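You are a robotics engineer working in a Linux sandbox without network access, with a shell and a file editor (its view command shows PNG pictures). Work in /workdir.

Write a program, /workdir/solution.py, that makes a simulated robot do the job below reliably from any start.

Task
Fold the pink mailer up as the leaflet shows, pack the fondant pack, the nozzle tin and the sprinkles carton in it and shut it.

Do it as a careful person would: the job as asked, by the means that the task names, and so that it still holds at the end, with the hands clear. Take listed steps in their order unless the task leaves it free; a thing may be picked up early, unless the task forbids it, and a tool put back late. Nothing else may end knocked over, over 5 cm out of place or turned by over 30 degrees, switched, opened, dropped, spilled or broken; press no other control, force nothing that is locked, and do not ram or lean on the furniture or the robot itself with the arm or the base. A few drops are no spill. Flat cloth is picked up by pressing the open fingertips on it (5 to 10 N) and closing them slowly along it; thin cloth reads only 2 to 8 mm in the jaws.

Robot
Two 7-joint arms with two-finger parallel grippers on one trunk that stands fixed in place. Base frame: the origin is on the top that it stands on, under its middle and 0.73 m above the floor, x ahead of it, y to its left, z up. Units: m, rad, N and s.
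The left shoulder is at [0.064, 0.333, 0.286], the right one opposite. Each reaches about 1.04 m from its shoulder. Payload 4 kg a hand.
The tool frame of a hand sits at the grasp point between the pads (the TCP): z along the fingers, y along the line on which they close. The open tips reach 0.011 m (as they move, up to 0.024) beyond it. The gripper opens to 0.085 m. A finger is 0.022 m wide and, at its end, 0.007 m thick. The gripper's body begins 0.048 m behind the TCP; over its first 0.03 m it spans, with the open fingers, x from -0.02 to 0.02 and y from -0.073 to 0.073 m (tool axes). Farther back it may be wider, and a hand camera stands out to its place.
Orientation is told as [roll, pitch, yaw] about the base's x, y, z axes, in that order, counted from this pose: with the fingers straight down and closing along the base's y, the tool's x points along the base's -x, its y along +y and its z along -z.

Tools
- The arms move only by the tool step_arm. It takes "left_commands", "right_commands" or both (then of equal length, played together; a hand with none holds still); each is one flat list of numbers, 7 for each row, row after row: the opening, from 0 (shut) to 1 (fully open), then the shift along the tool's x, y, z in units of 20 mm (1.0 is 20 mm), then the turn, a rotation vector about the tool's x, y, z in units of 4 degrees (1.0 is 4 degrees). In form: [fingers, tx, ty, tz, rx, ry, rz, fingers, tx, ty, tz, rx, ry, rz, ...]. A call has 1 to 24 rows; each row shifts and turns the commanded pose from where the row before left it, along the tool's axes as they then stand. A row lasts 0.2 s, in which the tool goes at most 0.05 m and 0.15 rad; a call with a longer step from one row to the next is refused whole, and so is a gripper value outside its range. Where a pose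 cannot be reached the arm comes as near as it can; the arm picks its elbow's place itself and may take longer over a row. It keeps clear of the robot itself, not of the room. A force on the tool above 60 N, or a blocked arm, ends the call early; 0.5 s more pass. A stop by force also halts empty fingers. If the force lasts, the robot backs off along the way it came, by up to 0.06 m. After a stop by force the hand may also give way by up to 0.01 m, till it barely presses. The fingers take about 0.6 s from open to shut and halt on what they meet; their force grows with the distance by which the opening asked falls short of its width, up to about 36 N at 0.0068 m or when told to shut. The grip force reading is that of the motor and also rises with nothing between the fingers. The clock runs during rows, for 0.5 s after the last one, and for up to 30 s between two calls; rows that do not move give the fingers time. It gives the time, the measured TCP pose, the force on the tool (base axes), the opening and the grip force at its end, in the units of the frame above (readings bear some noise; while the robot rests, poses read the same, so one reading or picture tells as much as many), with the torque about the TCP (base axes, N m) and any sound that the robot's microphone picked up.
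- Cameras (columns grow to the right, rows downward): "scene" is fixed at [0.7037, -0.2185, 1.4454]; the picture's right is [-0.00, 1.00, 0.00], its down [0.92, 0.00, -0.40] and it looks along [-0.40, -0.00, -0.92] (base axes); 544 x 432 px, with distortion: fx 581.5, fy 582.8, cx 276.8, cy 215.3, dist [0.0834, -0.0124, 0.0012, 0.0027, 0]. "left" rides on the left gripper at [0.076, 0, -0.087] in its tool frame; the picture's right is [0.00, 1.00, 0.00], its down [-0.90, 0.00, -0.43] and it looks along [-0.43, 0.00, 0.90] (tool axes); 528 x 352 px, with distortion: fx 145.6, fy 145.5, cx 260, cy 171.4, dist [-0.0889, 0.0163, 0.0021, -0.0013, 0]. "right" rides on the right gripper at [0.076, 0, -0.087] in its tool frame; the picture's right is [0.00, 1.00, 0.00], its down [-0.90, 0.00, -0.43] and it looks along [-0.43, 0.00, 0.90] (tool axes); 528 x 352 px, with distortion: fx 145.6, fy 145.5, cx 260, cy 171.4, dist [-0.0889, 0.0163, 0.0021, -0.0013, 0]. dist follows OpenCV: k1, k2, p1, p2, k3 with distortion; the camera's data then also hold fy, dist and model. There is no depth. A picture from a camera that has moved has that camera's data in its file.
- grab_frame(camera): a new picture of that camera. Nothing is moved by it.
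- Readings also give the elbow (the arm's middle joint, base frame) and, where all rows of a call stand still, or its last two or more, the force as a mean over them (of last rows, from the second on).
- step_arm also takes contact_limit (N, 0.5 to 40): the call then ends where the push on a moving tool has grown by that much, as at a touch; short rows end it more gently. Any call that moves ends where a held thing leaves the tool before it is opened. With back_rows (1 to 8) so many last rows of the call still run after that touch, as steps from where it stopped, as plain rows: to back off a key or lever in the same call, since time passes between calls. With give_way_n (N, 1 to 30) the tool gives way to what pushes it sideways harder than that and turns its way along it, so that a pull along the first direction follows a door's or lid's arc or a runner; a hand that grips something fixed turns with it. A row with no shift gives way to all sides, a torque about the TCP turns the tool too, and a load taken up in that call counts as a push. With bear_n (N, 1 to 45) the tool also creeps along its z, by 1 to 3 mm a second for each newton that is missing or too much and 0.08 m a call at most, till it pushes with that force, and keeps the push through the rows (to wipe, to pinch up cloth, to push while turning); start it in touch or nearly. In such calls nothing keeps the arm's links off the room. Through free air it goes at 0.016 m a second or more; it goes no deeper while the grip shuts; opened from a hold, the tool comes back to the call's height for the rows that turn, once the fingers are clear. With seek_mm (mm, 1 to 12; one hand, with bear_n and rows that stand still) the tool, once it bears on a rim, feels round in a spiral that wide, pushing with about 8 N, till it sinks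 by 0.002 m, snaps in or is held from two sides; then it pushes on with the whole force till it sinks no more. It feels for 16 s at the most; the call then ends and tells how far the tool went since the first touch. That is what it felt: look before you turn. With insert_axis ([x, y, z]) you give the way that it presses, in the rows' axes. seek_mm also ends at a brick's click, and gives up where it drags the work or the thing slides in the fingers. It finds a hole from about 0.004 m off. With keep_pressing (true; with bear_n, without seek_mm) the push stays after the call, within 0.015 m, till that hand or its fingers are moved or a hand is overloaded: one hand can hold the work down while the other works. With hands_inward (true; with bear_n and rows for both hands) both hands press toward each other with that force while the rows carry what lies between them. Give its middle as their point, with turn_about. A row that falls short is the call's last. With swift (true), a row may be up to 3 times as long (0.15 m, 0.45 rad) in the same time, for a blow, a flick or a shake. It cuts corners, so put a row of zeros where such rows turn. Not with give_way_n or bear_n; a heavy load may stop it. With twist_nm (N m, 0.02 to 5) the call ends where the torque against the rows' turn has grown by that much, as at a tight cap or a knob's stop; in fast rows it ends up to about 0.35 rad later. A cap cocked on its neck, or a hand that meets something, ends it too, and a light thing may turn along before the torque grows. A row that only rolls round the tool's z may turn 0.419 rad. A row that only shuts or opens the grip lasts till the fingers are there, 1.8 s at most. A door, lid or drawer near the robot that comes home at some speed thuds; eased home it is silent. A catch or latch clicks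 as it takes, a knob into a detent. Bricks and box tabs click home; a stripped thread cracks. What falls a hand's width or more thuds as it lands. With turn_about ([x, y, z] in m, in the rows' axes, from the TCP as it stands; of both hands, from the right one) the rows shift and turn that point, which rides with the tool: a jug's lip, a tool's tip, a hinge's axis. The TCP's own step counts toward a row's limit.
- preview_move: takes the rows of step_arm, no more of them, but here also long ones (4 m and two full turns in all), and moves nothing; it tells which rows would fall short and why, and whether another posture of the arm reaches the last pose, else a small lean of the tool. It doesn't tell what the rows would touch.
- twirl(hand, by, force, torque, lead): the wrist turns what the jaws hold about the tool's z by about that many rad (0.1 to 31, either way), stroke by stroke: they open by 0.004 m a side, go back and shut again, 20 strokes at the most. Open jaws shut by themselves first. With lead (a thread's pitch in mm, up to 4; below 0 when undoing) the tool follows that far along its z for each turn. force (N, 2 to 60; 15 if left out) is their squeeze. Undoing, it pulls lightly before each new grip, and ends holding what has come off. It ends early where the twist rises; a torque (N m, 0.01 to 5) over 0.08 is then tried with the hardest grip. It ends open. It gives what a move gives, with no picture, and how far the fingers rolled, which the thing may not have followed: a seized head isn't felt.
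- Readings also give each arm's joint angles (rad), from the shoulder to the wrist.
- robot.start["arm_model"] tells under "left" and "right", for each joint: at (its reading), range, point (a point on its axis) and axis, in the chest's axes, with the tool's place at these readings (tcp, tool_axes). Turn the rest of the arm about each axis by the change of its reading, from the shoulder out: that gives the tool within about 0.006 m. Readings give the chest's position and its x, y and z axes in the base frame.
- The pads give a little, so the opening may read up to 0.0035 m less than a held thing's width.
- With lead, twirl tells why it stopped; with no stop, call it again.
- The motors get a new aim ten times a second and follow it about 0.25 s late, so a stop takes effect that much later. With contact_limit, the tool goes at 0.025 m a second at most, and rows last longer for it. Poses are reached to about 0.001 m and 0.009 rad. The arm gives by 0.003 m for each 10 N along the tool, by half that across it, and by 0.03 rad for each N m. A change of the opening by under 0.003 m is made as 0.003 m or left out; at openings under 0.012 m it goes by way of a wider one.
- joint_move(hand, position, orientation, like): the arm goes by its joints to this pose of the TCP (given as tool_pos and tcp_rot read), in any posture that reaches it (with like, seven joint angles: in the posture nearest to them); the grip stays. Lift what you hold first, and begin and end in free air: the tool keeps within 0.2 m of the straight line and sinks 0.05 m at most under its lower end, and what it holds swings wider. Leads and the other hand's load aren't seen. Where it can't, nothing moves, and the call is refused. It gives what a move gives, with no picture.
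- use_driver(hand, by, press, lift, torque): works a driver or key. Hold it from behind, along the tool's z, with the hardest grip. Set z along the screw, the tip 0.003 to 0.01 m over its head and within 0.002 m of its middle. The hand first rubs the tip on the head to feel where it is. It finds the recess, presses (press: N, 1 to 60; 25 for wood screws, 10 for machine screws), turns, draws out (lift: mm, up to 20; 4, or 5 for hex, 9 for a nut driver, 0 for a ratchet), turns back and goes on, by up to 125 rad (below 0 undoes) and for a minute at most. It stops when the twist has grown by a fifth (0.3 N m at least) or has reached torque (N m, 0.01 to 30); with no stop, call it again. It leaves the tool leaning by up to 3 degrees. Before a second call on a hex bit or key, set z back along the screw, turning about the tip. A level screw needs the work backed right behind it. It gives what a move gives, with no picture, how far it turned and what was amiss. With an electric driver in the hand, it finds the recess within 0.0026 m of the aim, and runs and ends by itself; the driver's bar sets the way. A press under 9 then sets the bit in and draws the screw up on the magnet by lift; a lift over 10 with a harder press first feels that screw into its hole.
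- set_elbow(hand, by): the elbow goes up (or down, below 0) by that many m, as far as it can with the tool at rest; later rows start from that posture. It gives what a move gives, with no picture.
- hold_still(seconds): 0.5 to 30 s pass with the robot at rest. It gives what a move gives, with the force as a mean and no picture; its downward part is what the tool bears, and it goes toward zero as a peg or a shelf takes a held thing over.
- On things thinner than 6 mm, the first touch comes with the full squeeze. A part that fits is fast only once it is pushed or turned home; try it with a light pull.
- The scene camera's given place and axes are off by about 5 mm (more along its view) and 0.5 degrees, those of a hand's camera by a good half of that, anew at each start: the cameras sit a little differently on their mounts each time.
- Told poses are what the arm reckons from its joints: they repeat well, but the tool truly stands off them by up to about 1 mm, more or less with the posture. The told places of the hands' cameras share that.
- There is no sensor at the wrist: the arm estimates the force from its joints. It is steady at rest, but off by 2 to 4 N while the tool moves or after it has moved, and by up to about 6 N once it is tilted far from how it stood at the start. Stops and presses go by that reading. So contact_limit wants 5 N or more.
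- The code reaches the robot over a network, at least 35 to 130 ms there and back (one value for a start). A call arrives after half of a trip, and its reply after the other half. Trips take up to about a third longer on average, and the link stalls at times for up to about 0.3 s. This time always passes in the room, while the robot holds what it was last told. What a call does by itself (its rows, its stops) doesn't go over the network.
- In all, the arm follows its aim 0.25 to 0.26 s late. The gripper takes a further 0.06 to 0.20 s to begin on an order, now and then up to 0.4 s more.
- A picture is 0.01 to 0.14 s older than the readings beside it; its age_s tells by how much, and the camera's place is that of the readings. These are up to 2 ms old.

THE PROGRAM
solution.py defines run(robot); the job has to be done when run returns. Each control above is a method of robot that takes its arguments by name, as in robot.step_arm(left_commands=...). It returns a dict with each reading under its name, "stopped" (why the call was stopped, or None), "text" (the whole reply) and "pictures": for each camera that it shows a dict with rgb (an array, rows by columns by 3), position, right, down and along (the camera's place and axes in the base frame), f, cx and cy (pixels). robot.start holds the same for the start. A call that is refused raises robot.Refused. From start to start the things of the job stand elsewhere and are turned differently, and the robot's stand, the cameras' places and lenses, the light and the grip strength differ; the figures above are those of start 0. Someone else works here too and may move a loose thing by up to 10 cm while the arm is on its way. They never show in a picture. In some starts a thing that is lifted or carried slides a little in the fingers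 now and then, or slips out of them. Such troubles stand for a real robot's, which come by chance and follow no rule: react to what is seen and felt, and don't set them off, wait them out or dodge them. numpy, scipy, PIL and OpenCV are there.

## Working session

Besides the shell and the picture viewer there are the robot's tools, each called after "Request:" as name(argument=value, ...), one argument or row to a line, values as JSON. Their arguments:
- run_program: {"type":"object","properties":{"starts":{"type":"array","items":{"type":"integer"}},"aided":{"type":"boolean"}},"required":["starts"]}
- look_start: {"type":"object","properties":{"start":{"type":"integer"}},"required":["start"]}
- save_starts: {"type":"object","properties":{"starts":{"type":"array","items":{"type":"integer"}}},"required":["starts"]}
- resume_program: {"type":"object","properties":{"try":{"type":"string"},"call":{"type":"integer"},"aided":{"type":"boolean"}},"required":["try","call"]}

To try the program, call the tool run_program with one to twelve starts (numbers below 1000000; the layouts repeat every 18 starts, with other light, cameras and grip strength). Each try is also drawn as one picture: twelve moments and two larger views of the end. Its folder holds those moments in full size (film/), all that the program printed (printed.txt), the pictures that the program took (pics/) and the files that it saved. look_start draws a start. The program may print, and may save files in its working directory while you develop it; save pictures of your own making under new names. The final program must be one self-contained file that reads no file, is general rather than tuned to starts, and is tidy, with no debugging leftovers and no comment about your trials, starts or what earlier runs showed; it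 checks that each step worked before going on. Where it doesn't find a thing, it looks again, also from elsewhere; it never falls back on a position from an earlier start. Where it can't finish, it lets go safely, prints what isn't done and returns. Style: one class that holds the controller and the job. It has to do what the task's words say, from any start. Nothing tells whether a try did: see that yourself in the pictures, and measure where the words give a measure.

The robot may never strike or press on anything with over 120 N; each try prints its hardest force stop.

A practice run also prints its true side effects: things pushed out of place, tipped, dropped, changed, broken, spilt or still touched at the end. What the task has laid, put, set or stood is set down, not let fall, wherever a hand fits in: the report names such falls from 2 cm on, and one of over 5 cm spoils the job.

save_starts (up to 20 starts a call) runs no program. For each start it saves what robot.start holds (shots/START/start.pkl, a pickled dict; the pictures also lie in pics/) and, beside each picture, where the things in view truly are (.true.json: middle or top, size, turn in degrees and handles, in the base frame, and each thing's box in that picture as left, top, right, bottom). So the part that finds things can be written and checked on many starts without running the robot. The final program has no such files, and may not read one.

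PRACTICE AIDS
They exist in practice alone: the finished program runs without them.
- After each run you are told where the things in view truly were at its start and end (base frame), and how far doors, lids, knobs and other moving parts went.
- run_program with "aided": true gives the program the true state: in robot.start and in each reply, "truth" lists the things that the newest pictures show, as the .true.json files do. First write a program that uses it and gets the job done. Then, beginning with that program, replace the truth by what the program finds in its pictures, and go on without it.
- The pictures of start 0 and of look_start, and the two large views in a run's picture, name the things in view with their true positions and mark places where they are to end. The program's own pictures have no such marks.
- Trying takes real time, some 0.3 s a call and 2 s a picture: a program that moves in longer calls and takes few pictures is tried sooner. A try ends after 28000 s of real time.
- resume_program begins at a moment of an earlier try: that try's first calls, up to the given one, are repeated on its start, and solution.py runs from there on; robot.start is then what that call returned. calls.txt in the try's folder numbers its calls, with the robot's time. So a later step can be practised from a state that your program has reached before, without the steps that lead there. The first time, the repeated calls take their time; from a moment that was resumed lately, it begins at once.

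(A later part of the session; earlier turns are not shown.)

```bash
cd /workdir && cat src/e_fold.py
```

```text
    # ---- Folding ----

    @staticmethod
    def hand(side):
        """The hand that stands at an end of the mailer while its lid points toward the robot."""
        return HANDS[side < 0]

    def approach(self, goals):
        """Brings hands to poses over the mailer, and looks till it lies where they take it to be."""
        for _ in range(3):
            self.travel(goals)
            moved = self.look()[1]
            if moved < 6:
                return
            if moved > 30:
                break
        raise RuntimeError('the mailer has moved')

    def drag_track(self):
        """A blank that points away from the robot first slides sideways, so that its lid leads over free table."""
        (x, y, yaw), goal = self.site, PLACES['flat'][:2]
        return [(.75 * x + .25 * goal[0], goal[1]), goal] if sin(yaw) < 0 and abs(y - goal[1]) > 35 else [goal]

    def drag(self):
        """Slides the flat blank to its place under a fingertip, which slips on it by about half the way."""
        for _ in range(9):
            way = np.array([*self.drag_track()[0], 0]) - self.box[:3, 3]
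            if np.linalg.norm(way) < 18:
                return
            hand = 'left' if way[1] > 0 else 'right'
            start = carry(self.box, (0, 35, 3)) + 55 * unit(way)
            end = start + unit(way) * min(1.6 * np.linalg.norm(way), 160)
            lean = -np.degrees(np.arcsin(np.clip((end[0] - self.room + 70) / 333, 0, .5)))
            tip = lambda point, z: aim(point + z * Z, 0, (lean, 0))
            self.rest(HANDS[hand == 'left'])
            self.grip({hand: 0})
            self.travel({hand: tip(start, 70)}, WORLD)
            if self.look()[1] > 15:
                continue
            self.move(hand, tip(start, 5), base=WORLD)
            self.move(hand, tip(start, -5), base=WORLD, speed=40)
            self.move(hand, tip(end, -5), base=WORLD, speed=100)
            self.lift(hand, 110)
            self.belief.update(x=self.belief['x'] + (end - start)[0] / 2, y=self.belief['y'] + (end - start)[1] / 2)
            self.look()
        raise RuntimeError('the blank does not follow the finger')

    @staticmethod
    def holding_pose(side, u, lean):
        """Open fingertips on both sides of the back wall's hinge keep the blank from sliding and turning."""
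        return aim((side * u, 62, 3), 90 - 90 * side, (side * lean, 0), 68, x=11)

    def bear_down(self, hand, pose, force=23):
        self.move(hand, up(pose, 5))
        self.move(hand, up(pose, -8), speed=40)
        for _ in range(6):
            if self.push(hand) > force:
                return
            self.lift(hand, -min(3, (force + 5 - self.push(hand)) / 5))

    def fold_front(self):
        """Lifts the front wall by its edge, then folds it far over, so that it springs back to about upright.

        For the lift the other hand presses close to the hinge, or the floor would rise too, and pushes back.
        """
        def tip(out, z, lean=0):
            return aim((side * 25, -56.5 - out, z), 90 - 90 * side, (side * lean, 0), y=-7 * side)

        def begin(hold, gap, force):
            self.grip({holder: gap, pusher: 0})
            self.approach({holder: up(hold, 70), pusher: tip(65, 70)})
            self.bear_down(holder, hold, force)
            self.move(pusher, tip(65, 8))

        def finish(path, back, angle, least):
            self.move(pusher, *(tip(*point) for point in path))
            self.wait(3)
            self.move(pusher, *(tip(*point) for point in back), tip(50, 80))
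            self.lift(holder, 85)
            self.confirm('front', angle, least)

        if self.belief['front'] < 22:
            self.drag()
        facing = 1 if sin(self.belief['yaw']) > 0 else -1
        side = -facing if cos(self.belief['yaw']) > 0 else facing
        holder, pusher = self.hand(-side * facing), self.hand(side * facing)
        lift, over = flap_path(57.5, 45, 148, 12)
        over = [(*point, min(20, 7 * i)) for i, point in enumerate(over)]
        if self.belief['front'] < 22:
            begin(aim((side * 25, 22, 3), 90, (0, 12), 50, x=11), 50, 28)
            braced = frame((0, -5, 0)) @ np.linalg.inv(self.box) @ self.target[holder]
            self.play({pusher: [tip(65, -2), tip(56, -2), tip(45.5, -1)], holder: [None, None, braced]}, speed=40)
            finish(lift + [(26, 44), (17, 49)], [], 36, 22)
            self.rest()
        if self.belief['front'] < 62:
            begin(self.holding_pose(-side, 5, 20), 68, 23)
            finish(lift[3:] + over, over[-2:0:-2], 78, 62)

    def take_front(self, hand, pose):
        """Pinches the standing front wall, which may lean outward, from above."""
        ahead = frame((0, -9, 0)) @ pose
        self.grip({hand: 54})
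        self.approach({hand: up(ahead, 50)})
        self.move(hand, ahead, pose)
        self.pinch(hand)

    def slide(self, stage, *hands):
        """Slides the mailer, which these hands hold, to the place for a stage."""
        moves = [on_table(*site) @ np.linalg.inv(self.box) for site in glide(self.site, PLACES[stage], 6)]
        self.play({hand: [move @ self.target[hand] for move in moves] for hand in hands}, 90, 25, WORLD)
        self.belief.update(zip(SITE, PLACES[stage]))

    def let_go(self, hand):
        self.grip({hand: 36})
        self.move(hand, drawn_back(self.target[hand], 60), base=WORLD)
        self.rest()

    def place(self, stage):
        """Brings the mailer to the place for a stage, with the hand whose wrist has to roll least for it."""
        def twist(hand, pose):
            postures = [self.posture(hand, on_table(*site) @ pose) for site in glide(self.site, PLACES[stage], 6)]
            postures.append(self.posture(hand, self.box @ pose))
            return max(abs(wrap(roll - bearing)) for roll, _, bearing in postures)

        x, y, yaw = self.site - PLACES[stage]
        if np.hypot(x, y) > 14 or abs(wrap(yaw)) > 5:
            poses = [aim((0, -56.5, 31), camera) for camera in (0, 180)]
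            hand, pose = min(itertools.product(HANDS, poses), key=lambda option: twist(*option))
            self.rest(HANDS[hand == 'left'])
            self.take_front(hand, pose)
            self.slide(stage, hand)
            self.let_go(hand)

    def crease_side(self, side):
        """Folds in both ears at one end, and rolls the inner wall over onto the outer one."""
        self.place('flat')
        holder, pusher = self.hand(-side), self.hand(side)
        hold = self.holding_pose(-side, 45, 8)
        self.grip({holder: 68, pusher: 0})
        self.approach({holder: up(hold, 70), pusher: aim((side * 132, -90, 80), -90)})
        self.bear_down(holder, hold)
        for name, fold, angle, least in (('front ear', self.fold_front_ear, 85, 60),
                                         ('back ear', self.fold_back_ear, 86, 68), ('inner', self.fold_inner, 89, 68)):
            if (name, side) not in self.done:
                fold(pusher, side)
                self.confirm((name, side), angle, least)
                self.done.add((name, side))
        self.lift(holder, 85)

    def fold_front_ear(self, hand, side):
        """Pushes low on the ear, fingertip first. A push higher up would tip the wall over and dig the ear in."""
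        def tip(angle, z=17):
            u, v, _ = carry(turn(Z, angle), (38, -7 * abs(sin(angle)) - 11 * abs(cos(angle)) - 1.5, 0))
            lean = side * np.interp(angle, (0, 45, 114, 152), (0, 20, 20, 8)), -np.interp(angle, (-25, 19), (0, 5))
            return aim((side * (100 + u), v - 61, z), -90, lean)

        self.travel({hand: tip(-25, 80)})
        self.move(hand, tip(-25))
        if not self.move(hand, *map(tip, np.linspace(0, 152, 9)), contact_limit=20):
            raise RuntimeError('the front ear is stuck')
        self.wait(3)
        self.move(hand, tip(120), tip(80), tip(80, 80), aim((side * 130, 78, 80), -90, (0, -8)))
        self.expect({'front': 76}, 6)

    def fold_back_ear(self, hand, side):
        tip = lambda out, z: aim((side * (100 + out), 78, z), -90, (0, -8), y=7 * side)
        lift, over = flap_path(50, 38, 152)
        self.travel({hand: tip(58, 80)})
        self.move(hand, tip(58, 8))
        self.move(hand, tip(58, -1), tip(41, -1), speed=40)
        self.move(hand, *(tip(*point) for point in lift + over))
        self.wait(3)
        self.move(hand, *(tip(*point) for point in over[:0:-2]), tip(20, 80))

    def fold_inner(self, hand, side):
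        tip = lambda u, z: aim((side * u, 5, z), -90, (-side * np.interp(u, (165, 200), (0, 6)), 0), y=7 * side)
        self.travel({hand: tip(232, 80)})
        self.move(hand, tip(232, 8))
        self.move(hand, tip(232, -1), tip(213, -1), speed=40)
        self.move(hand, *(tip(165 + out, z) for out, z in flap_path(57, 45, 90)[0]))
        self.move(hand, *(tip(*point) for point in ((189, 46), (170, 46), (150, 40), (134, 28), (128, 14), (128, 6))),
                  speed=120)
        self.wait(3)
        self.move(hand, tip(134, 30), tip(165, 80))
        self.expect({('rim', side): 10}, 3)

    def raise_back(self):
        """Raises the back wall by its ears, hand over hand. The right hand keeps holding it.

        The fingertips take an ear at its upper front corner and press, so that it follows even if it pivots in them.
        """
        def hinge(angle):
            return turn(X, angle, np.array([0, 56.5, 1.5]))

        def grasp(side, start, lean):
            return aim(carry(hinge(start), (side * 100, 72, 42)), -90, (0, -lean))

        def stroke(side, start, lean, end, stage=None):
            hand, other, pose = self.hand(side), self.hand(-side), grasp(side, start, lean)
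            self.move(hand, up(pose, 50), pose)
            self.pinch(hand)
            if stage:
                self.slide(stage, *HANDS)
            if not self.gap[other]:
                self.grip({other: 34})
                self.move(other, drawn_back(self.target[other], 60), base=WORLD)
            self.move(hand, *(up(hinge(angle) @ pose, -2) for angle in np.linspace(0, end - start, 5)[1:]), spin=25)

        angles = np.maximum((0, 24, 40, 66), min(self.belief['back'] - self.belief['floor'], 66))
        self.grip(dict.fromkeys(HANDS, 34))
        self.approach({'left': up(grasp(1, angles[0], 3), 60), 'right': up(grasp(-1, angles[1], -3), 60)})
        for side, start, lean, end in zip((1, -1, 1), angles, (3, -3, 0), angles[1:]):
            stroke(side, start, lean, end)
        self.expect({'floor': 0}, .1)
        self.confirm('back', 62, 46)
        stroke(-1, self.belief['back'], self.belief['back'] - 54, 88, 'raised')
        self.slide('first end', 'right')
        self.expect({'back': 85}, 3)
        self.expect({('back ear', side): 89 for side in SIDES}, 2)

    def raise_outer(self, side):
        """Lifts an outer wall off the table, then pushes it upright, so that it springs back to about half way."""
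        hand = self.hand(side)
        tip = lambda u, z, lean=6: aim((side * u, 8, z), -90, (side * lean, -9), y=7 * side)
        self.grip({hand: 0})
        self.approach({hand: tip(182, 90)})
        for squeeze in (14, 18, 22, None):
            if self.belief['outer', side] > 13:
                break
            if squeeze is None:
                raise RuntimeError('the outer wall does not rise with the finger')
            self.move(hand, tip(182, 10))
            self.move(hand, tip(178, 1), tip(169 - squeeze, 1), speed=50)
            self.move(hand, *(tip(103 + (66 - squeeze) * cos(a), 2 + 62 * sin(a) - a / 10) for a in (5, 12, 20, 30, 40, 50)),
                      speed=120)
            self.wait(2)
            self.move(hand, tip(175, 45), tip(182, 90))
            self.expect({('outer', side): 18}, 8)
            self.gauge(('outer', side), self.look(CAMERAS)[0], (0, 6, 12))
        self.move(hand, *(tip(u, z, 8) for u, z in ((178, 6), (158, 8), (142, 20), (125, 32), (106, 38))), speed=120)
        self.wait(2.5)
        self.move(hand, tip(155, 36, 8), tip(160, 95, 8))
        self.expect({('rim', side): 10, ('inner', side): 89}, 5)
        self.confirm(('outer', side), 48, 32)

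    def press_rim(self, hand, side, u):
        """Presses on the double wall's top with the palm, at u, while the hand rolls about that point."""
        def palm(z, roll):
            return turn(Y, -side * roll, np.array([side * u, 0, z + 42])) @ aim((side * u, 30, z), -90, (0, -51))

        z = 24
        self.move(hand, palm(38, -17), palm(z, -17), speed=40)
        for roll, force in ((-17, 20), (6, 22), (14, 22), (22, 22), (22, 50), (24, 50), (26, 50), (28, 50)):
            self.move(hand, palm(z, roll), speed=30, spin=14)
            for _ in range(5):
                if self.clicks < 2 and self.push(hand) < force - 4:
                    z -= min(7, (force - self.push(hand)) / 2.6)
                    self.move(hand, palm(z, roll), speed=30)
            if force > 40:
                self.wait(1)
            if self.clicks > 1:
                break
        self.move(hand, palm(20, 14), palm(24, -17), palm(38, -17), speed=60)

    def latch(self, side):
        """Takes the double wall between the open fingers, and presses on its top till its tabs click home.

        The inner finger pushes the inner wall upright over the slots. The outer finger stays clear, or its friction
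        would take the push.
        """
        def pad(u, z, gap, lean, v=8, fore=-9):
            return aim((side * u, v, z), -90, (side * lean, fore), gap, y=-side * gap / 2), gap

        hand, self.clicks = self.hand(side), 0
        self.grip({hand: 85})
        self.move(hand, pad(156, 90, 85, 15), pad(156, 34, 85, 15))
        self.raise_elbow(hand)
        self.move(hand, pad(130, 42, 85, 15), pad(104.5, 53, 85, 15), speed=100)
        self.move(hand, pad(104.5, 53, 65, 15), pad(104.5, 53, 45, 15), pad(104.5, 42, 40, 8), pad(104.5, 36, 32, 0),
                  speed=60)
        self.move(hand, pad(105, 38, 32, 0, 15, -25), pad(105, 40, 32, 0, 21, -36), speed=40)
        self.raise_elbow(hand)
        self.move(hand, pad(105, 42, 32, 0, 30, -51), speed=40)
        for u in (107, 110, 105):
            try:
                if self.clicks < 2:
                    self.press_rim(hand, side, u)
            except RuntimeError as trouble:
                print(f'Trouble while pressing the tabs home: {trouble}.')
        self.move(hand, pad(105, 50, 32, 0, 21, -38), pad(105, 75, 32, 0, 8, -20), speed=80)
        self.move(hand, aim((side * 120, -10, 125), -90, (0, -9)))
        if not self.clicks:
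            self.expect({('outer', side): 55, ('rim', side): 25, ('inner', side): 90}, 15)
            raise RuntimeError('the tabs did not click home')
        self.expect({('outer', side): 89.6, ('rim', side): 85, ('inner', side): 95, ('front ear', side): 90,
                     ('back ear', side): 90, 'front': 90}, .3)
        self.expect({'back': 88}, 1.5)
        self.done.add(('rim', side))

    def roll_in(self, side):
        """Rolls a side wall over the ears and locks it. The other hand keeps its hold, whatever happens."""
        def step(again):
            if again:
                self.review([('outer', side)])
            self.raise_outer(side)
            self.latch(side)

        self.attempt('rolling a side wall in', step, [self.hand(side)], 4)

    def first_end(self):
        if ('rim', 1) not in self.done:
            if self.belief['floor'] < 8:
                self.place('raising')
            self.raise_back()
            self.roll_in(1)
            self.let_go('right')

    def second_end(self):
        if ('rim', -1) not in self.done:
            self.place('second end')
            self.take_front('left', aim((55, -56.5, 26), 0, (12, 0)))
            self.roll_in(-1)
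            self.rest('right')
            self.slide('packing', 'left')
            self.let_go('left')
```

```bash
cd /workdir && cat src/c_vis.py
```

```text
    # ---- Pictures ----

    def photo(self, *cameras):
        return [self.view(camera, self.note(self.robot.grab_frame(camera=camera))['pictures'][camera])
                for camera in cameras]

    def view(self, camera, picture):
        """Straightens a picture and sorts its pixels into the colours of the job."""
        f, centre = picture['f'], np.array([picture['cx'], picture['cy']])
        lens = np.array([[f, 0, centre[0]], [0, picture.get('fy', f), centre[1]], [0, 0, 1.]])
        centre = centre + 24
        height, width = np.array(picture['rgb'].shape[:2]) + 48
        pinhole = np.array([[f, 0, centre[0]], [0, f, centre[1]], [0, 0, 1.]])
        maps = cv2.initUndistortRectifyMap(lens, np.array(picture.get('dist', [0] * 5), float), None, pinhole,
                                           (int(width), int(height)), cv2.CV_32FC1)
        rgb = cv2.remap(np.asarray(picture['rgb'], np.float32), *maps, cv2.INTER_LINEAR)
        rgb = cv2.GaussianBlur(rgb, (0, 0), .7)
        light = rgb.max(axis=2)
        chroma = np.log((rgb[..., ::2] + 8) / (rgb[..., 1:2] + 8))
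        for window in (.14, .07):
            grey = (light > 85) & (np.abs(chroma - self.white[camera]).max(axis=2) < window)
            if grey.sum() > 3000:
                self.white[camera] = np.median(chroma[grey], axis=0)
        red, blue = np.moveaxis(chroma - self.white[camera], 2, 0)
        dark = light < .42 * (np.median(light[grey]) if grey.any() else 170)
        floor = (blue < -.1) & (blue > -.45) | dark
        parts = cv2.connectedComponents(cv2.morphologyEx(floor.astype(np.uint8), cv2.MORPH_OPEN, square(21)))[1]
        floor = (parts > 0) & (np.bincount(parts.ravel())[parts] > 3500)
        floor = (cv2.dilate(floor.astype(np.uint8), square(9)) > 0) & (blue > -.5)
        colours = {'fondant pack': np.min([blue / .34, (blue - .6 * red) / .22, (red + .02) / .12], axis=0),
                   'nozzle tin': -red / .42, 'sprinkles carton': (-blue - .14) / .26 * ~floor}
        colours = {name: np.clip(level, 0, 1) * (light > 40) for name, level in colours.items()}
        goods = sum(colours.values()) > .5
        pinkness = (red + .55 * blue - .16).astype(np.float32)
        pink = (pinkness > 0) & ~goods & (light > 40)
        told = frame(1000 * np.array(picture['position']), Rotation.from_matrix(
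            np.column_stack([picture['right'], picture['down'], picture['along']])).as_matrix())
        view = SimpleNamespace(camera=camera, told=told, f=f, centre=centre, light=light, colours=colours)
        view.pink = cv2.morphologyEx(pink.astype(np.uint8), cv2.MORPH_CLOSE, square(3))
        view.patches = cv2.connectedComponents(cv2.dilate(view.pink, square(5)))[1]
        dark = cv2.morphologyEx((dark & ~pink & ~goods).astype(np.uint8), cv2.MORPH_OPEN, square(5))
        view.hidden = (cv2.dilate(dark, square(7)) > 0) | self.behind_arms(view)
        view.blind = view.hidden | (cv2.dilate(goods.astype(np.uint8), square(7)) > 0)
        view.ground = np.where(floor, -1, 1) * ~view.blind
        rows, columns = np.nonzero(view.pink & ~cv2.erode(view.pink, square(3)) & ~view.blind)
        slope = np.column_stack([cv2.Sobel(pinkness, -1, *order)[rows, columns] / 8 for order in ((1, 0), (0, 1))])
        steep = np.maximum(np.linalg.norm(slope, axis=1), 1e-6)
        depth = pinkness[rows, columns] / steep
        sharp = (steep > .025) & (np.abs(depth) < 2)
        view.normals = -unit(slope[sharp])
        view.edges = np.column_stack([columns, rows])[sharp] + view.normals * depth[sharp, None]
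        return view

    def behind_arms(self, view):
        """The pixels of a view that an arm may cover."""
        balls = [TRUNK + (0, 0, 0, 5)]
        for hand in HANDS:
            tool, elbow = self.measured(hand), 1000 * np.array(self.last[hand + '_elbow'])
            parts = hand_balls(tool, self.opening(hand))
            links = [(SHOULDER[hand], elbow)] + [(elbow, (tool @ WRIST)[:3])] * (hand != view.camera)
            balls += [(*point, 62) for link in links for point in np.linspace(*link, 12)]
            balls.append(parts[:14] if hand == view.camera else parts + (0, 0, 0, 5))
        balls = np.vstack(balls)
        offsets = carry(np.linalg.inv(view.told), balls[:, :3])
        limit = np.sqrt(np.maximum(1 - (balls[:, 3] / np.linalg.norm(offsets, axis=1)) ** 2, .3))
        height, width = view.pink.shape
        pixels = (np.dstack(np.meshgrid(np.arange(2, width, 4), np.arange(2, height, 4))) - view.centre) / view.f
        rays = unit(np.dstack([pixels, np.ones(pixels.shape[:2])]))
        covered = (rays @ unit(offsets).T > limit).any(axis=2)
        return cv2.resize(covered.astype(np.uint8), (width, height), interpolation=cv2.INTER_NEAREST) > 0

    def eye(self, view, belief=None):
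        """The camera's pose, with the error of its mount taken out."""
        error = np.array([(belief or self.belief)[view.camera, i] for i in range(6)])
        return view.told @ frame(error[:3]) @ turn(error[3:], 1)

    def project(self, view, points, belief=None):
        """Pixels and depths of points of the base frame."""
        seen = carry(np.linalg.inv(self.eye(view, belief)), points)
        return view.centre + view.f * seen[..., :2] / np.maximum(seen[..., 2:], 5), seen[..., 2]

    def sample(self, view, image, points):
        """An image's values at points of the base frame; zero outside the view."""
        pixels, depth = self.project(view, points)
        columns, rows = np.moveaxis(np.rint(pixels).astype(int), -1, 0)
        inside = (depth > 5) & (rows >= 0) & (rows < image.shape[0]) & (columns >= 0) & (columns < image.shape[1])
        return image[rows * inside, columns * inside] * inside

    # ---- Finding the mailer ----

    @property
    def site(self):
        return np.array([self.belief[key] for key in SITE])

    @property
    def box(self):
        return on_table(*self.site)

    def panels(self, belief=None):
        """For each panel, the pose that takes its points on the flat blank to the base frame."""
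        belief = belief or self.belief
        poses = {None: up(on_table(belief['x'], belief['y'], belief['yaw']), 1.5)}
        for name, (parent, hinge, axis, _) in PANELS.items():
            poses[name] = poses[parent] @ turn(axis, belief[name], np.array([*hinge, 0.]))
        return np.array([poses[name] for name in PANELS])

    @staticmethod
    def trace_blank():
        """Points along the panels' edges and over their faces, each with its panel's number."""
        edge, face = [], []
        for index, (*_, outline) in enumerate(PANELS.values()):
            corners = np.array([(*corner, 0.) for corner in outline])
            for start, end in zip(corners, np.roll(corners, -1, axis=0)):
                count = int(np.linalg.norm(end - start) / 3) + 1
                edge += [(index, *start + (end - start) * (i + .5) / count, *unit(end - start)) for i in range(count)]
            face += [(index, u, v, 0) for u in range(-216, 217, 16) for v in range(-112, 273, 16)
                     if cv2.pointPolygonTest(np.float32(outline), (u, v), False) > 0]
        return np.array(edge), np.array(face, float)

    @staticmethod
    def folded(poses, traced):
        """Where traced points of the blank are when its panels have these poses."""
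        poses = poses[traced[:, 0].astype(int)]
        return np.einsum('nij,nj->ni', poses[:, :3, :3], traced[:, 1:4]) + poses[:, :3, 3]

    def card(self, belief=None):
        return self.folded(self.panels(belief), self.face_points)

    def silhouette(self, view, belief=None):
        image = np.zeros(view.pink.shape, np.uint8)
        for pose, (*_, outline) in zip(self.panels(belief), PANELS.values()):
            corners = carry(pose, [(*corner, z) for corner in outline for z in (-1.5, 1.5)])
            pixels, depth = self.project(view, corners, belief)
            near, far = corners[depth <= 10], corners[depth > 10]
            if len(near) and len(far):
                share = (10 - depth[depth <= 10, None]) / (depth[depth > 10] - depth[depth <= 10, None])
                cuts = near[:, None] + share[..., None] * (far - near[:, None])
                pixels = self.project(view, np.vstack([far, *cuts]), belief)[0]
            if len(far):
                cv2.fillConvexPoly(image, cv2.convexHull(np.int32(pixels * 8)), 1, shift=3)
        return image

    def match(self, view, gate):
        """Pairs the edge pixels of the pink area with the nearest points on the model's silhouette."""
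        poses, image = self.panels(), self.silhouette(view)
        points = self.folded(poses, self.edge_points)
        axes = poses[self.edge_points[:, 0].astype(int), :3, :3]
        eye = self.eye(view)
        across = np.cross(np.einsum('nij,nj->ni', axes, self.edge_points[:, 4:]), points - eye[:3, 3])
        found = []
        for outward in (across, -across):
            traced = self.edge_points[:, :4].copy()
            traced[:, 3] = 1.5 * np.sign(np.sum(outward * axes[:, :, 2], axis=1))
            pixels, depth = self.project(view, self.folded(poses, traced))
            normals = unit((outward @ eye[:3, :3])[:, :2])
            free = depth > 15
            for step in (1.6, 3):
                column, row = np.clip(np.rint(pixels + step * normals), 0, np.array(image.shape[::-1]) - 1).T
                free &= image[row.astype(int), column.astype(int)] == 0
            found.append(np.hstack([traced, pixels, normals])[free])
        found = np.vstack(found)
        if not len(found) or not len(view.edges):
            return np.zeros((0, 4)), np.zeros((0, 2)), np.zeros((0, 2))
        scale = 2 + 1.5 * gate
        distance, index = cKDTree(found[:, 4:] * (1, 1, scale, scale)).query(
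            np.hstack([view.edges, scale * view.normals]))
        near = (distance < 2 + 3 * gate) & (np.sum(found[index, 6:] * view.normals, axis=1) > .7)
        return found[index[near], :4], found[index[near], 6:], view.edges[near]

    def fit(self, views, play, priors=()):
        """Adjusts the mailer's place, by about `play`, and its folds to the views; returns the place's doubt."""
        priors = {'x': (self.belief['x'], play), 'y': (self.belief['y'], play), 'yaw': (self.belief['yaw'], play / 2),
                  **self.expected, **dict(priors)}
        names, (prior, spread) = list(priors), np.array(list(priors.values()), float).T
        for gate in (6, 4, 3, 2, 1.5, 1, 1):
            pairs = [self.match(view, gate) for view in views]

            def gaps(belief):
                poses = self.panels(belief)
                return np.concatenate([
                    np.sum((self.project(view, self.folded(poses, traced), belief)[0] - edges) * normals, axis=1)
                    + belief[view.camera, 'blur'] for view, (traced, normals, edges) in zip(views, pairs)])

            gap = gaps(self.belief)
            slopes = np.column_stack([(gaps({**self.belief, name: self.belief[name] + .02}) - gap) / .02
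                                      for name in names])
            weighted = slopes.T / (1 + (gap / gate) ** 2) ** 2 / (4 + 2 * gate ** 2)
            covariance = np.linalg.inv(weighted @ slopes + np.diag(spread ** -2))
            values = np.array([self.belief[name] for name in names])
            values -= covariance @ (weighted @ gap + (values - prior) / spread ** 2)
            self.belief.update(zip(names, values))
        return np.sqrt(np.diag(covariance)[:3] @ (1, 1, 3))

    def misfit(self, views, belief=None):
        """The share of the mailer's area in which the model and the views disagree."""
        wrong = area = 0
        for view in views:
            model = self.silhouette(view, belief)
            touched = np.zeros(view.patches.max() + 1, np.uint8)
            touched[view.patches[self.silhouette(view) > 0]] = 1
            pink = touched[view.patches] & view.pink
            wrong += cv2.erode((model != pink) * np.uint8(~view.blind), square(3)).sum()
            area += (pink * ~view.blind).sum()
        return wrong / max(area, 500)

    def search(self, views, reach, yaws):
        """Tries places within reach of the believed one and takes the one that the pink areas bear out best."""
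        step, points = 6, carry(np.linalg.inv(self.box), self.card())
        count, margin = int(reach / step), int(np.linalg.norm(points[:, :2], axis=1).max() / step) + 2
        ticks = np.arange(-count - margin, count + margin + 1) * step
        levels = np.rint(points[:, 2] / 12) * 12
        votes = {}
        for level in set(levels):
            grid = np.dstack(np.meshgrid(ticks + self.belief['x'], ticks + self.belief['y'], level, indexing='ij'))
            votes[level] = sum(self.sample(view, view.pink - 1. * (~view.blind & (view.pink == 0)), grid)
                               for view in views)
        results = []
        for yaw in yaws:
            cells = np.rint(carry(turn(Z, yaw), points)[:, :2] / step).astype(int) + margin
            score = sum(votes[level][i:i + 2 * count + 1, j:j + 2 * count + 1] for (i, j), level in zip(cells, levels))
            results.append((score.max(), yaw, *np.unravel_index(score.argmax(), score.shape)))
        _, yaw, i, j = max(results)
        self.belief.update(x=self.belief['x'] + (i - count) * step, y=self.belief['y'] + (j - count) * step, yaw=yaw)

    def locate(self, views):
        """Fits the mailer to views, and searches further off if it does not match where it was."""
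        before = dict(self.belief)
        doubt, error = self.fit(views, 6), self.misfit(views)
        if error > .04:
            near, self.belief = self.belief, before
            self.search(views, 130, before['yaw'] + np.arange(-48, 49, 6))
            far_doubt, far_error = self.fit(views, 12), self.misfit(views)
            if far_error < .8 * error:
                return far_doubt, far_error
            self.belief = near
        return doubt, error

    def look(self, cameras=HANDS):
        """Finds the mailer anew. Returns the views and how far its floor's corners are from where they were."""
        before, views = dict(self.belief), self.photo(*cameras)
        corners = carry(self.box, FLOOR_CORNERS)
        doubt, error = self.locate(views)
        if doubt > 1.3 or error > .04:
            self.belief = before
            views += self.photo(*(camera for camera in CAMERAS if camera not in cameras))
            doubt, error = self.locate(views)
        if doubt > 4 or error > .25:
            raise RuntimeError('the mailer cannot be made out')
        return views, np.linalg.norm(carry(self.box, FLOOR_CORNERS) - corners, axis=1).max()

    def expect(self, angles, spread=4):
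        for name, angle in angles.items():
            self.belief[name], self.expected[name] = angle, (angle, spread)

    def gauge(self, name, views, angles):
        """Tries angles for a fold and keeps the one that suits the views clearly better than the believed one."""
        errors = [self.misfit(views, {**self.belief, name: angle}) for angle in angles]
        if min(errors) < .8 * self.misfit(views) - .002:
            self.expect({name: angles[np.argmin(errors)]}, 6)
            self.fit(views, 6)
        return self.belief[name]

    def confirm(self, name, angle, least):
        """Checks in new pictures that a fold, which should rest at about an angle, has reached at least another."""
        self.expect({name: angle}, 7)
        views = self.look(CAMERAS)[0]
        if self.gauge(name, views, range(0, least, 8)) < least:
            raise RuntimeError(f'the fold {name} rests at {self.belief[name]:.0f} degrees')
        self.expect({name: self.belief[name]})

    def review(self, folds):
        """Finds the mailer again after a mishap, in which these folds may have sprung back.

        A blank whose back wall has sprung back may also have tipped over onto its lid.
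        """
        views, before, trials = self.photo(*CAMERAS), (self.belief, self.expected), []
        guesses = [{}] + [{name: angle} for name in folds[:1] for angle in range(0, 96, 15)]
        if 'back' in folds:
            guesses = [{'floor': share * angle, 'back': angle} for angle in range(0, 70, 15) for share in (0, 1)]
        for guess in guesses:
            self.belief, self.expected = map(dict, before)
            self.expect(guess, 10)
            for _ in range(2):
                for name in folds:
                    self.gauge(name, views, range(0, 96, 8))
                error = self.locate(views)[1]
            trials.append((error, self.belief, self.expected))
            if error < .03:
                break
        _, self.belief, self.expected = min(trials, key=lambda trial: trial[0])

    # ---- Finding the things ----

    @staticmethod
    def cover(corners, pixels):
        """How much of each pixel lies within the hull of some corners."""
        hull = corners[cv2.convexHull(np.float32(corners), returnPoints=False).ravel()]
        inward = unit(np.roll(hull, -1, axis=0) - hull) @ [[0, 1], [-1, 0]]
        return np.clip(.5 + (pixels @ inward.T - np.sum(hull * inward, axis=1)).min(axis=1) / 2.5, 0, 1)

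    def fit_thing(self, name, views, place, size):
        """Fits a block of this size near a place to the patches of a thing's colour."""
        corners = np.array(list(itertools.product((-.5, .5), (-.5, .5), (0, 1)))) * size
        pale = ITEMS[name][1] * (size == ITEMS[name][0])
        label = np.array(list(itertools.product((-.5, .5), (.5 - pale, .5), [1]))) * size
        patches = []
        for view in views:
            around, depth = self.project(view, list(itertools.product(*[(p - 60, p + 60) for p in place], (0, 30))))
            low = np.maximum(around.min(axis=0), 0).astype(int)
            high = np.minimum(around.max(axis=0), view.pink.shape[::-1]).astype(int)
            if depth.min() < 15 or (high <= low).any():
                continue
            step = max(1, int((high - low).mean() / 45))
            pixels = np.array(list(itertools.product(*map(range, low, high, (step, step)))))
            colour = view.colours[name][pixels[:, 1], pixels[:, 0]]
            others = [view.hidden, view.pink] + [view.colours[other] > .3 for other in ITEMS if other != name]
            known = ~np.any([mask[pixels[:, 1], pixels[:, 0]] for mask in others], axis=0)
            light = view.light[pixels[:, 1], pixels[:, 0]]
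            glare = light > 1.08 * np.percentile(light[known], 60) if known.any() else known
            known = known & ~glare | (colour > .5)
            patches.append((view, pixels[known], np.clip(1.5 * colour[known] - .25, 0, 1), known.mean() / depth.mean()))
        patches = [patch[:3] for patch in sorted(patches, key=lambda patch: -patch[3])[:4]]
        if sum(patch[2].sum() for patch in patches) < 60:
            return None

        def errors(guess):
            pose, parts = on_table(*guess), []
            for view, pixels, colour in patches:
                error = self.cover(self.project(view, carry(pose, corners))[0], pixels) - colour
                if pale:
                    error *= 1 - .9 * self.cover(self.project(view, carry(pose, label))[0], pixels)
                parts.append(error)
            return np.concatenate(parts)

        guesses = itertools.product(*[p + np.arange(-24, 25, 12) for p in place], range(0, 360 if pale else 180, 30))
        guesses = sorted(guesses, key=lambda guess: np.sum(errors(guess) ** 2))[:4]
        best = min((least_squares(errors, guess, x_scale=(1, 1, 2), max_nfev=14) for guess in guesses),
                   key=lambda result: result.cost)
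        return SimpleNamespace(pose=on_table(*best.x), size=size, views=len(patches),
                               misfit=2 * best.cost / sum(patch[2].sum() for patch in patches))

    def colour_peaks(self, name, views):
        """The places over the table where the views show most of a thing's colour, with their strength."""
        grid = np.dstack(np.meshgrid(np.arange(-130, 560, 5.), np.arange(-760, 760, 5.), 18, indexing='ij'))
        hits = sum(self.sample(view, view.colours[name] > .5, grid) for view in views)
        seen = sum(self.sample(view, ~view.hidden | (view.colours[name] > .5), grid) for view in views)
        share = hits / (seen + 1.)
        score = cv2.GaussianBlur(share, (0, 0), 2.5) - 1.3 * cv2.GaussianBlur(share, (0, 0), 10)
        peaks = np.argwhere((score > .06) & (score >= cv2.dilate(score, square(19))))
        return sorted(((score[i, j], tuple(grid[i, j, :2])) for i, j in peaks), reverse=True)[:3]

    def spot(self, name, views):
        """Finds a thing that lies on the table; one that a hand has been at may lie on its side."""
        length, width, height = ITEMS[name][0]
        sizes = [(length, width, height)] + [(length, height, width)] * (name in self.touched)
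        for _, place in self.colour_peaks(name, views):
            fits = [self.fit_thing(name, views, place, size) for size in sizes]
            fits = [self.fit_thing(name, views, thing.pose[:2, 3], thing.size) for thing in fits if thing]
            fits = [thing for thing in fits if thing and thing.misfit < .6]
            if fits:
                return min(fits, key=lambda thing: thing.misfit)
        return None
```

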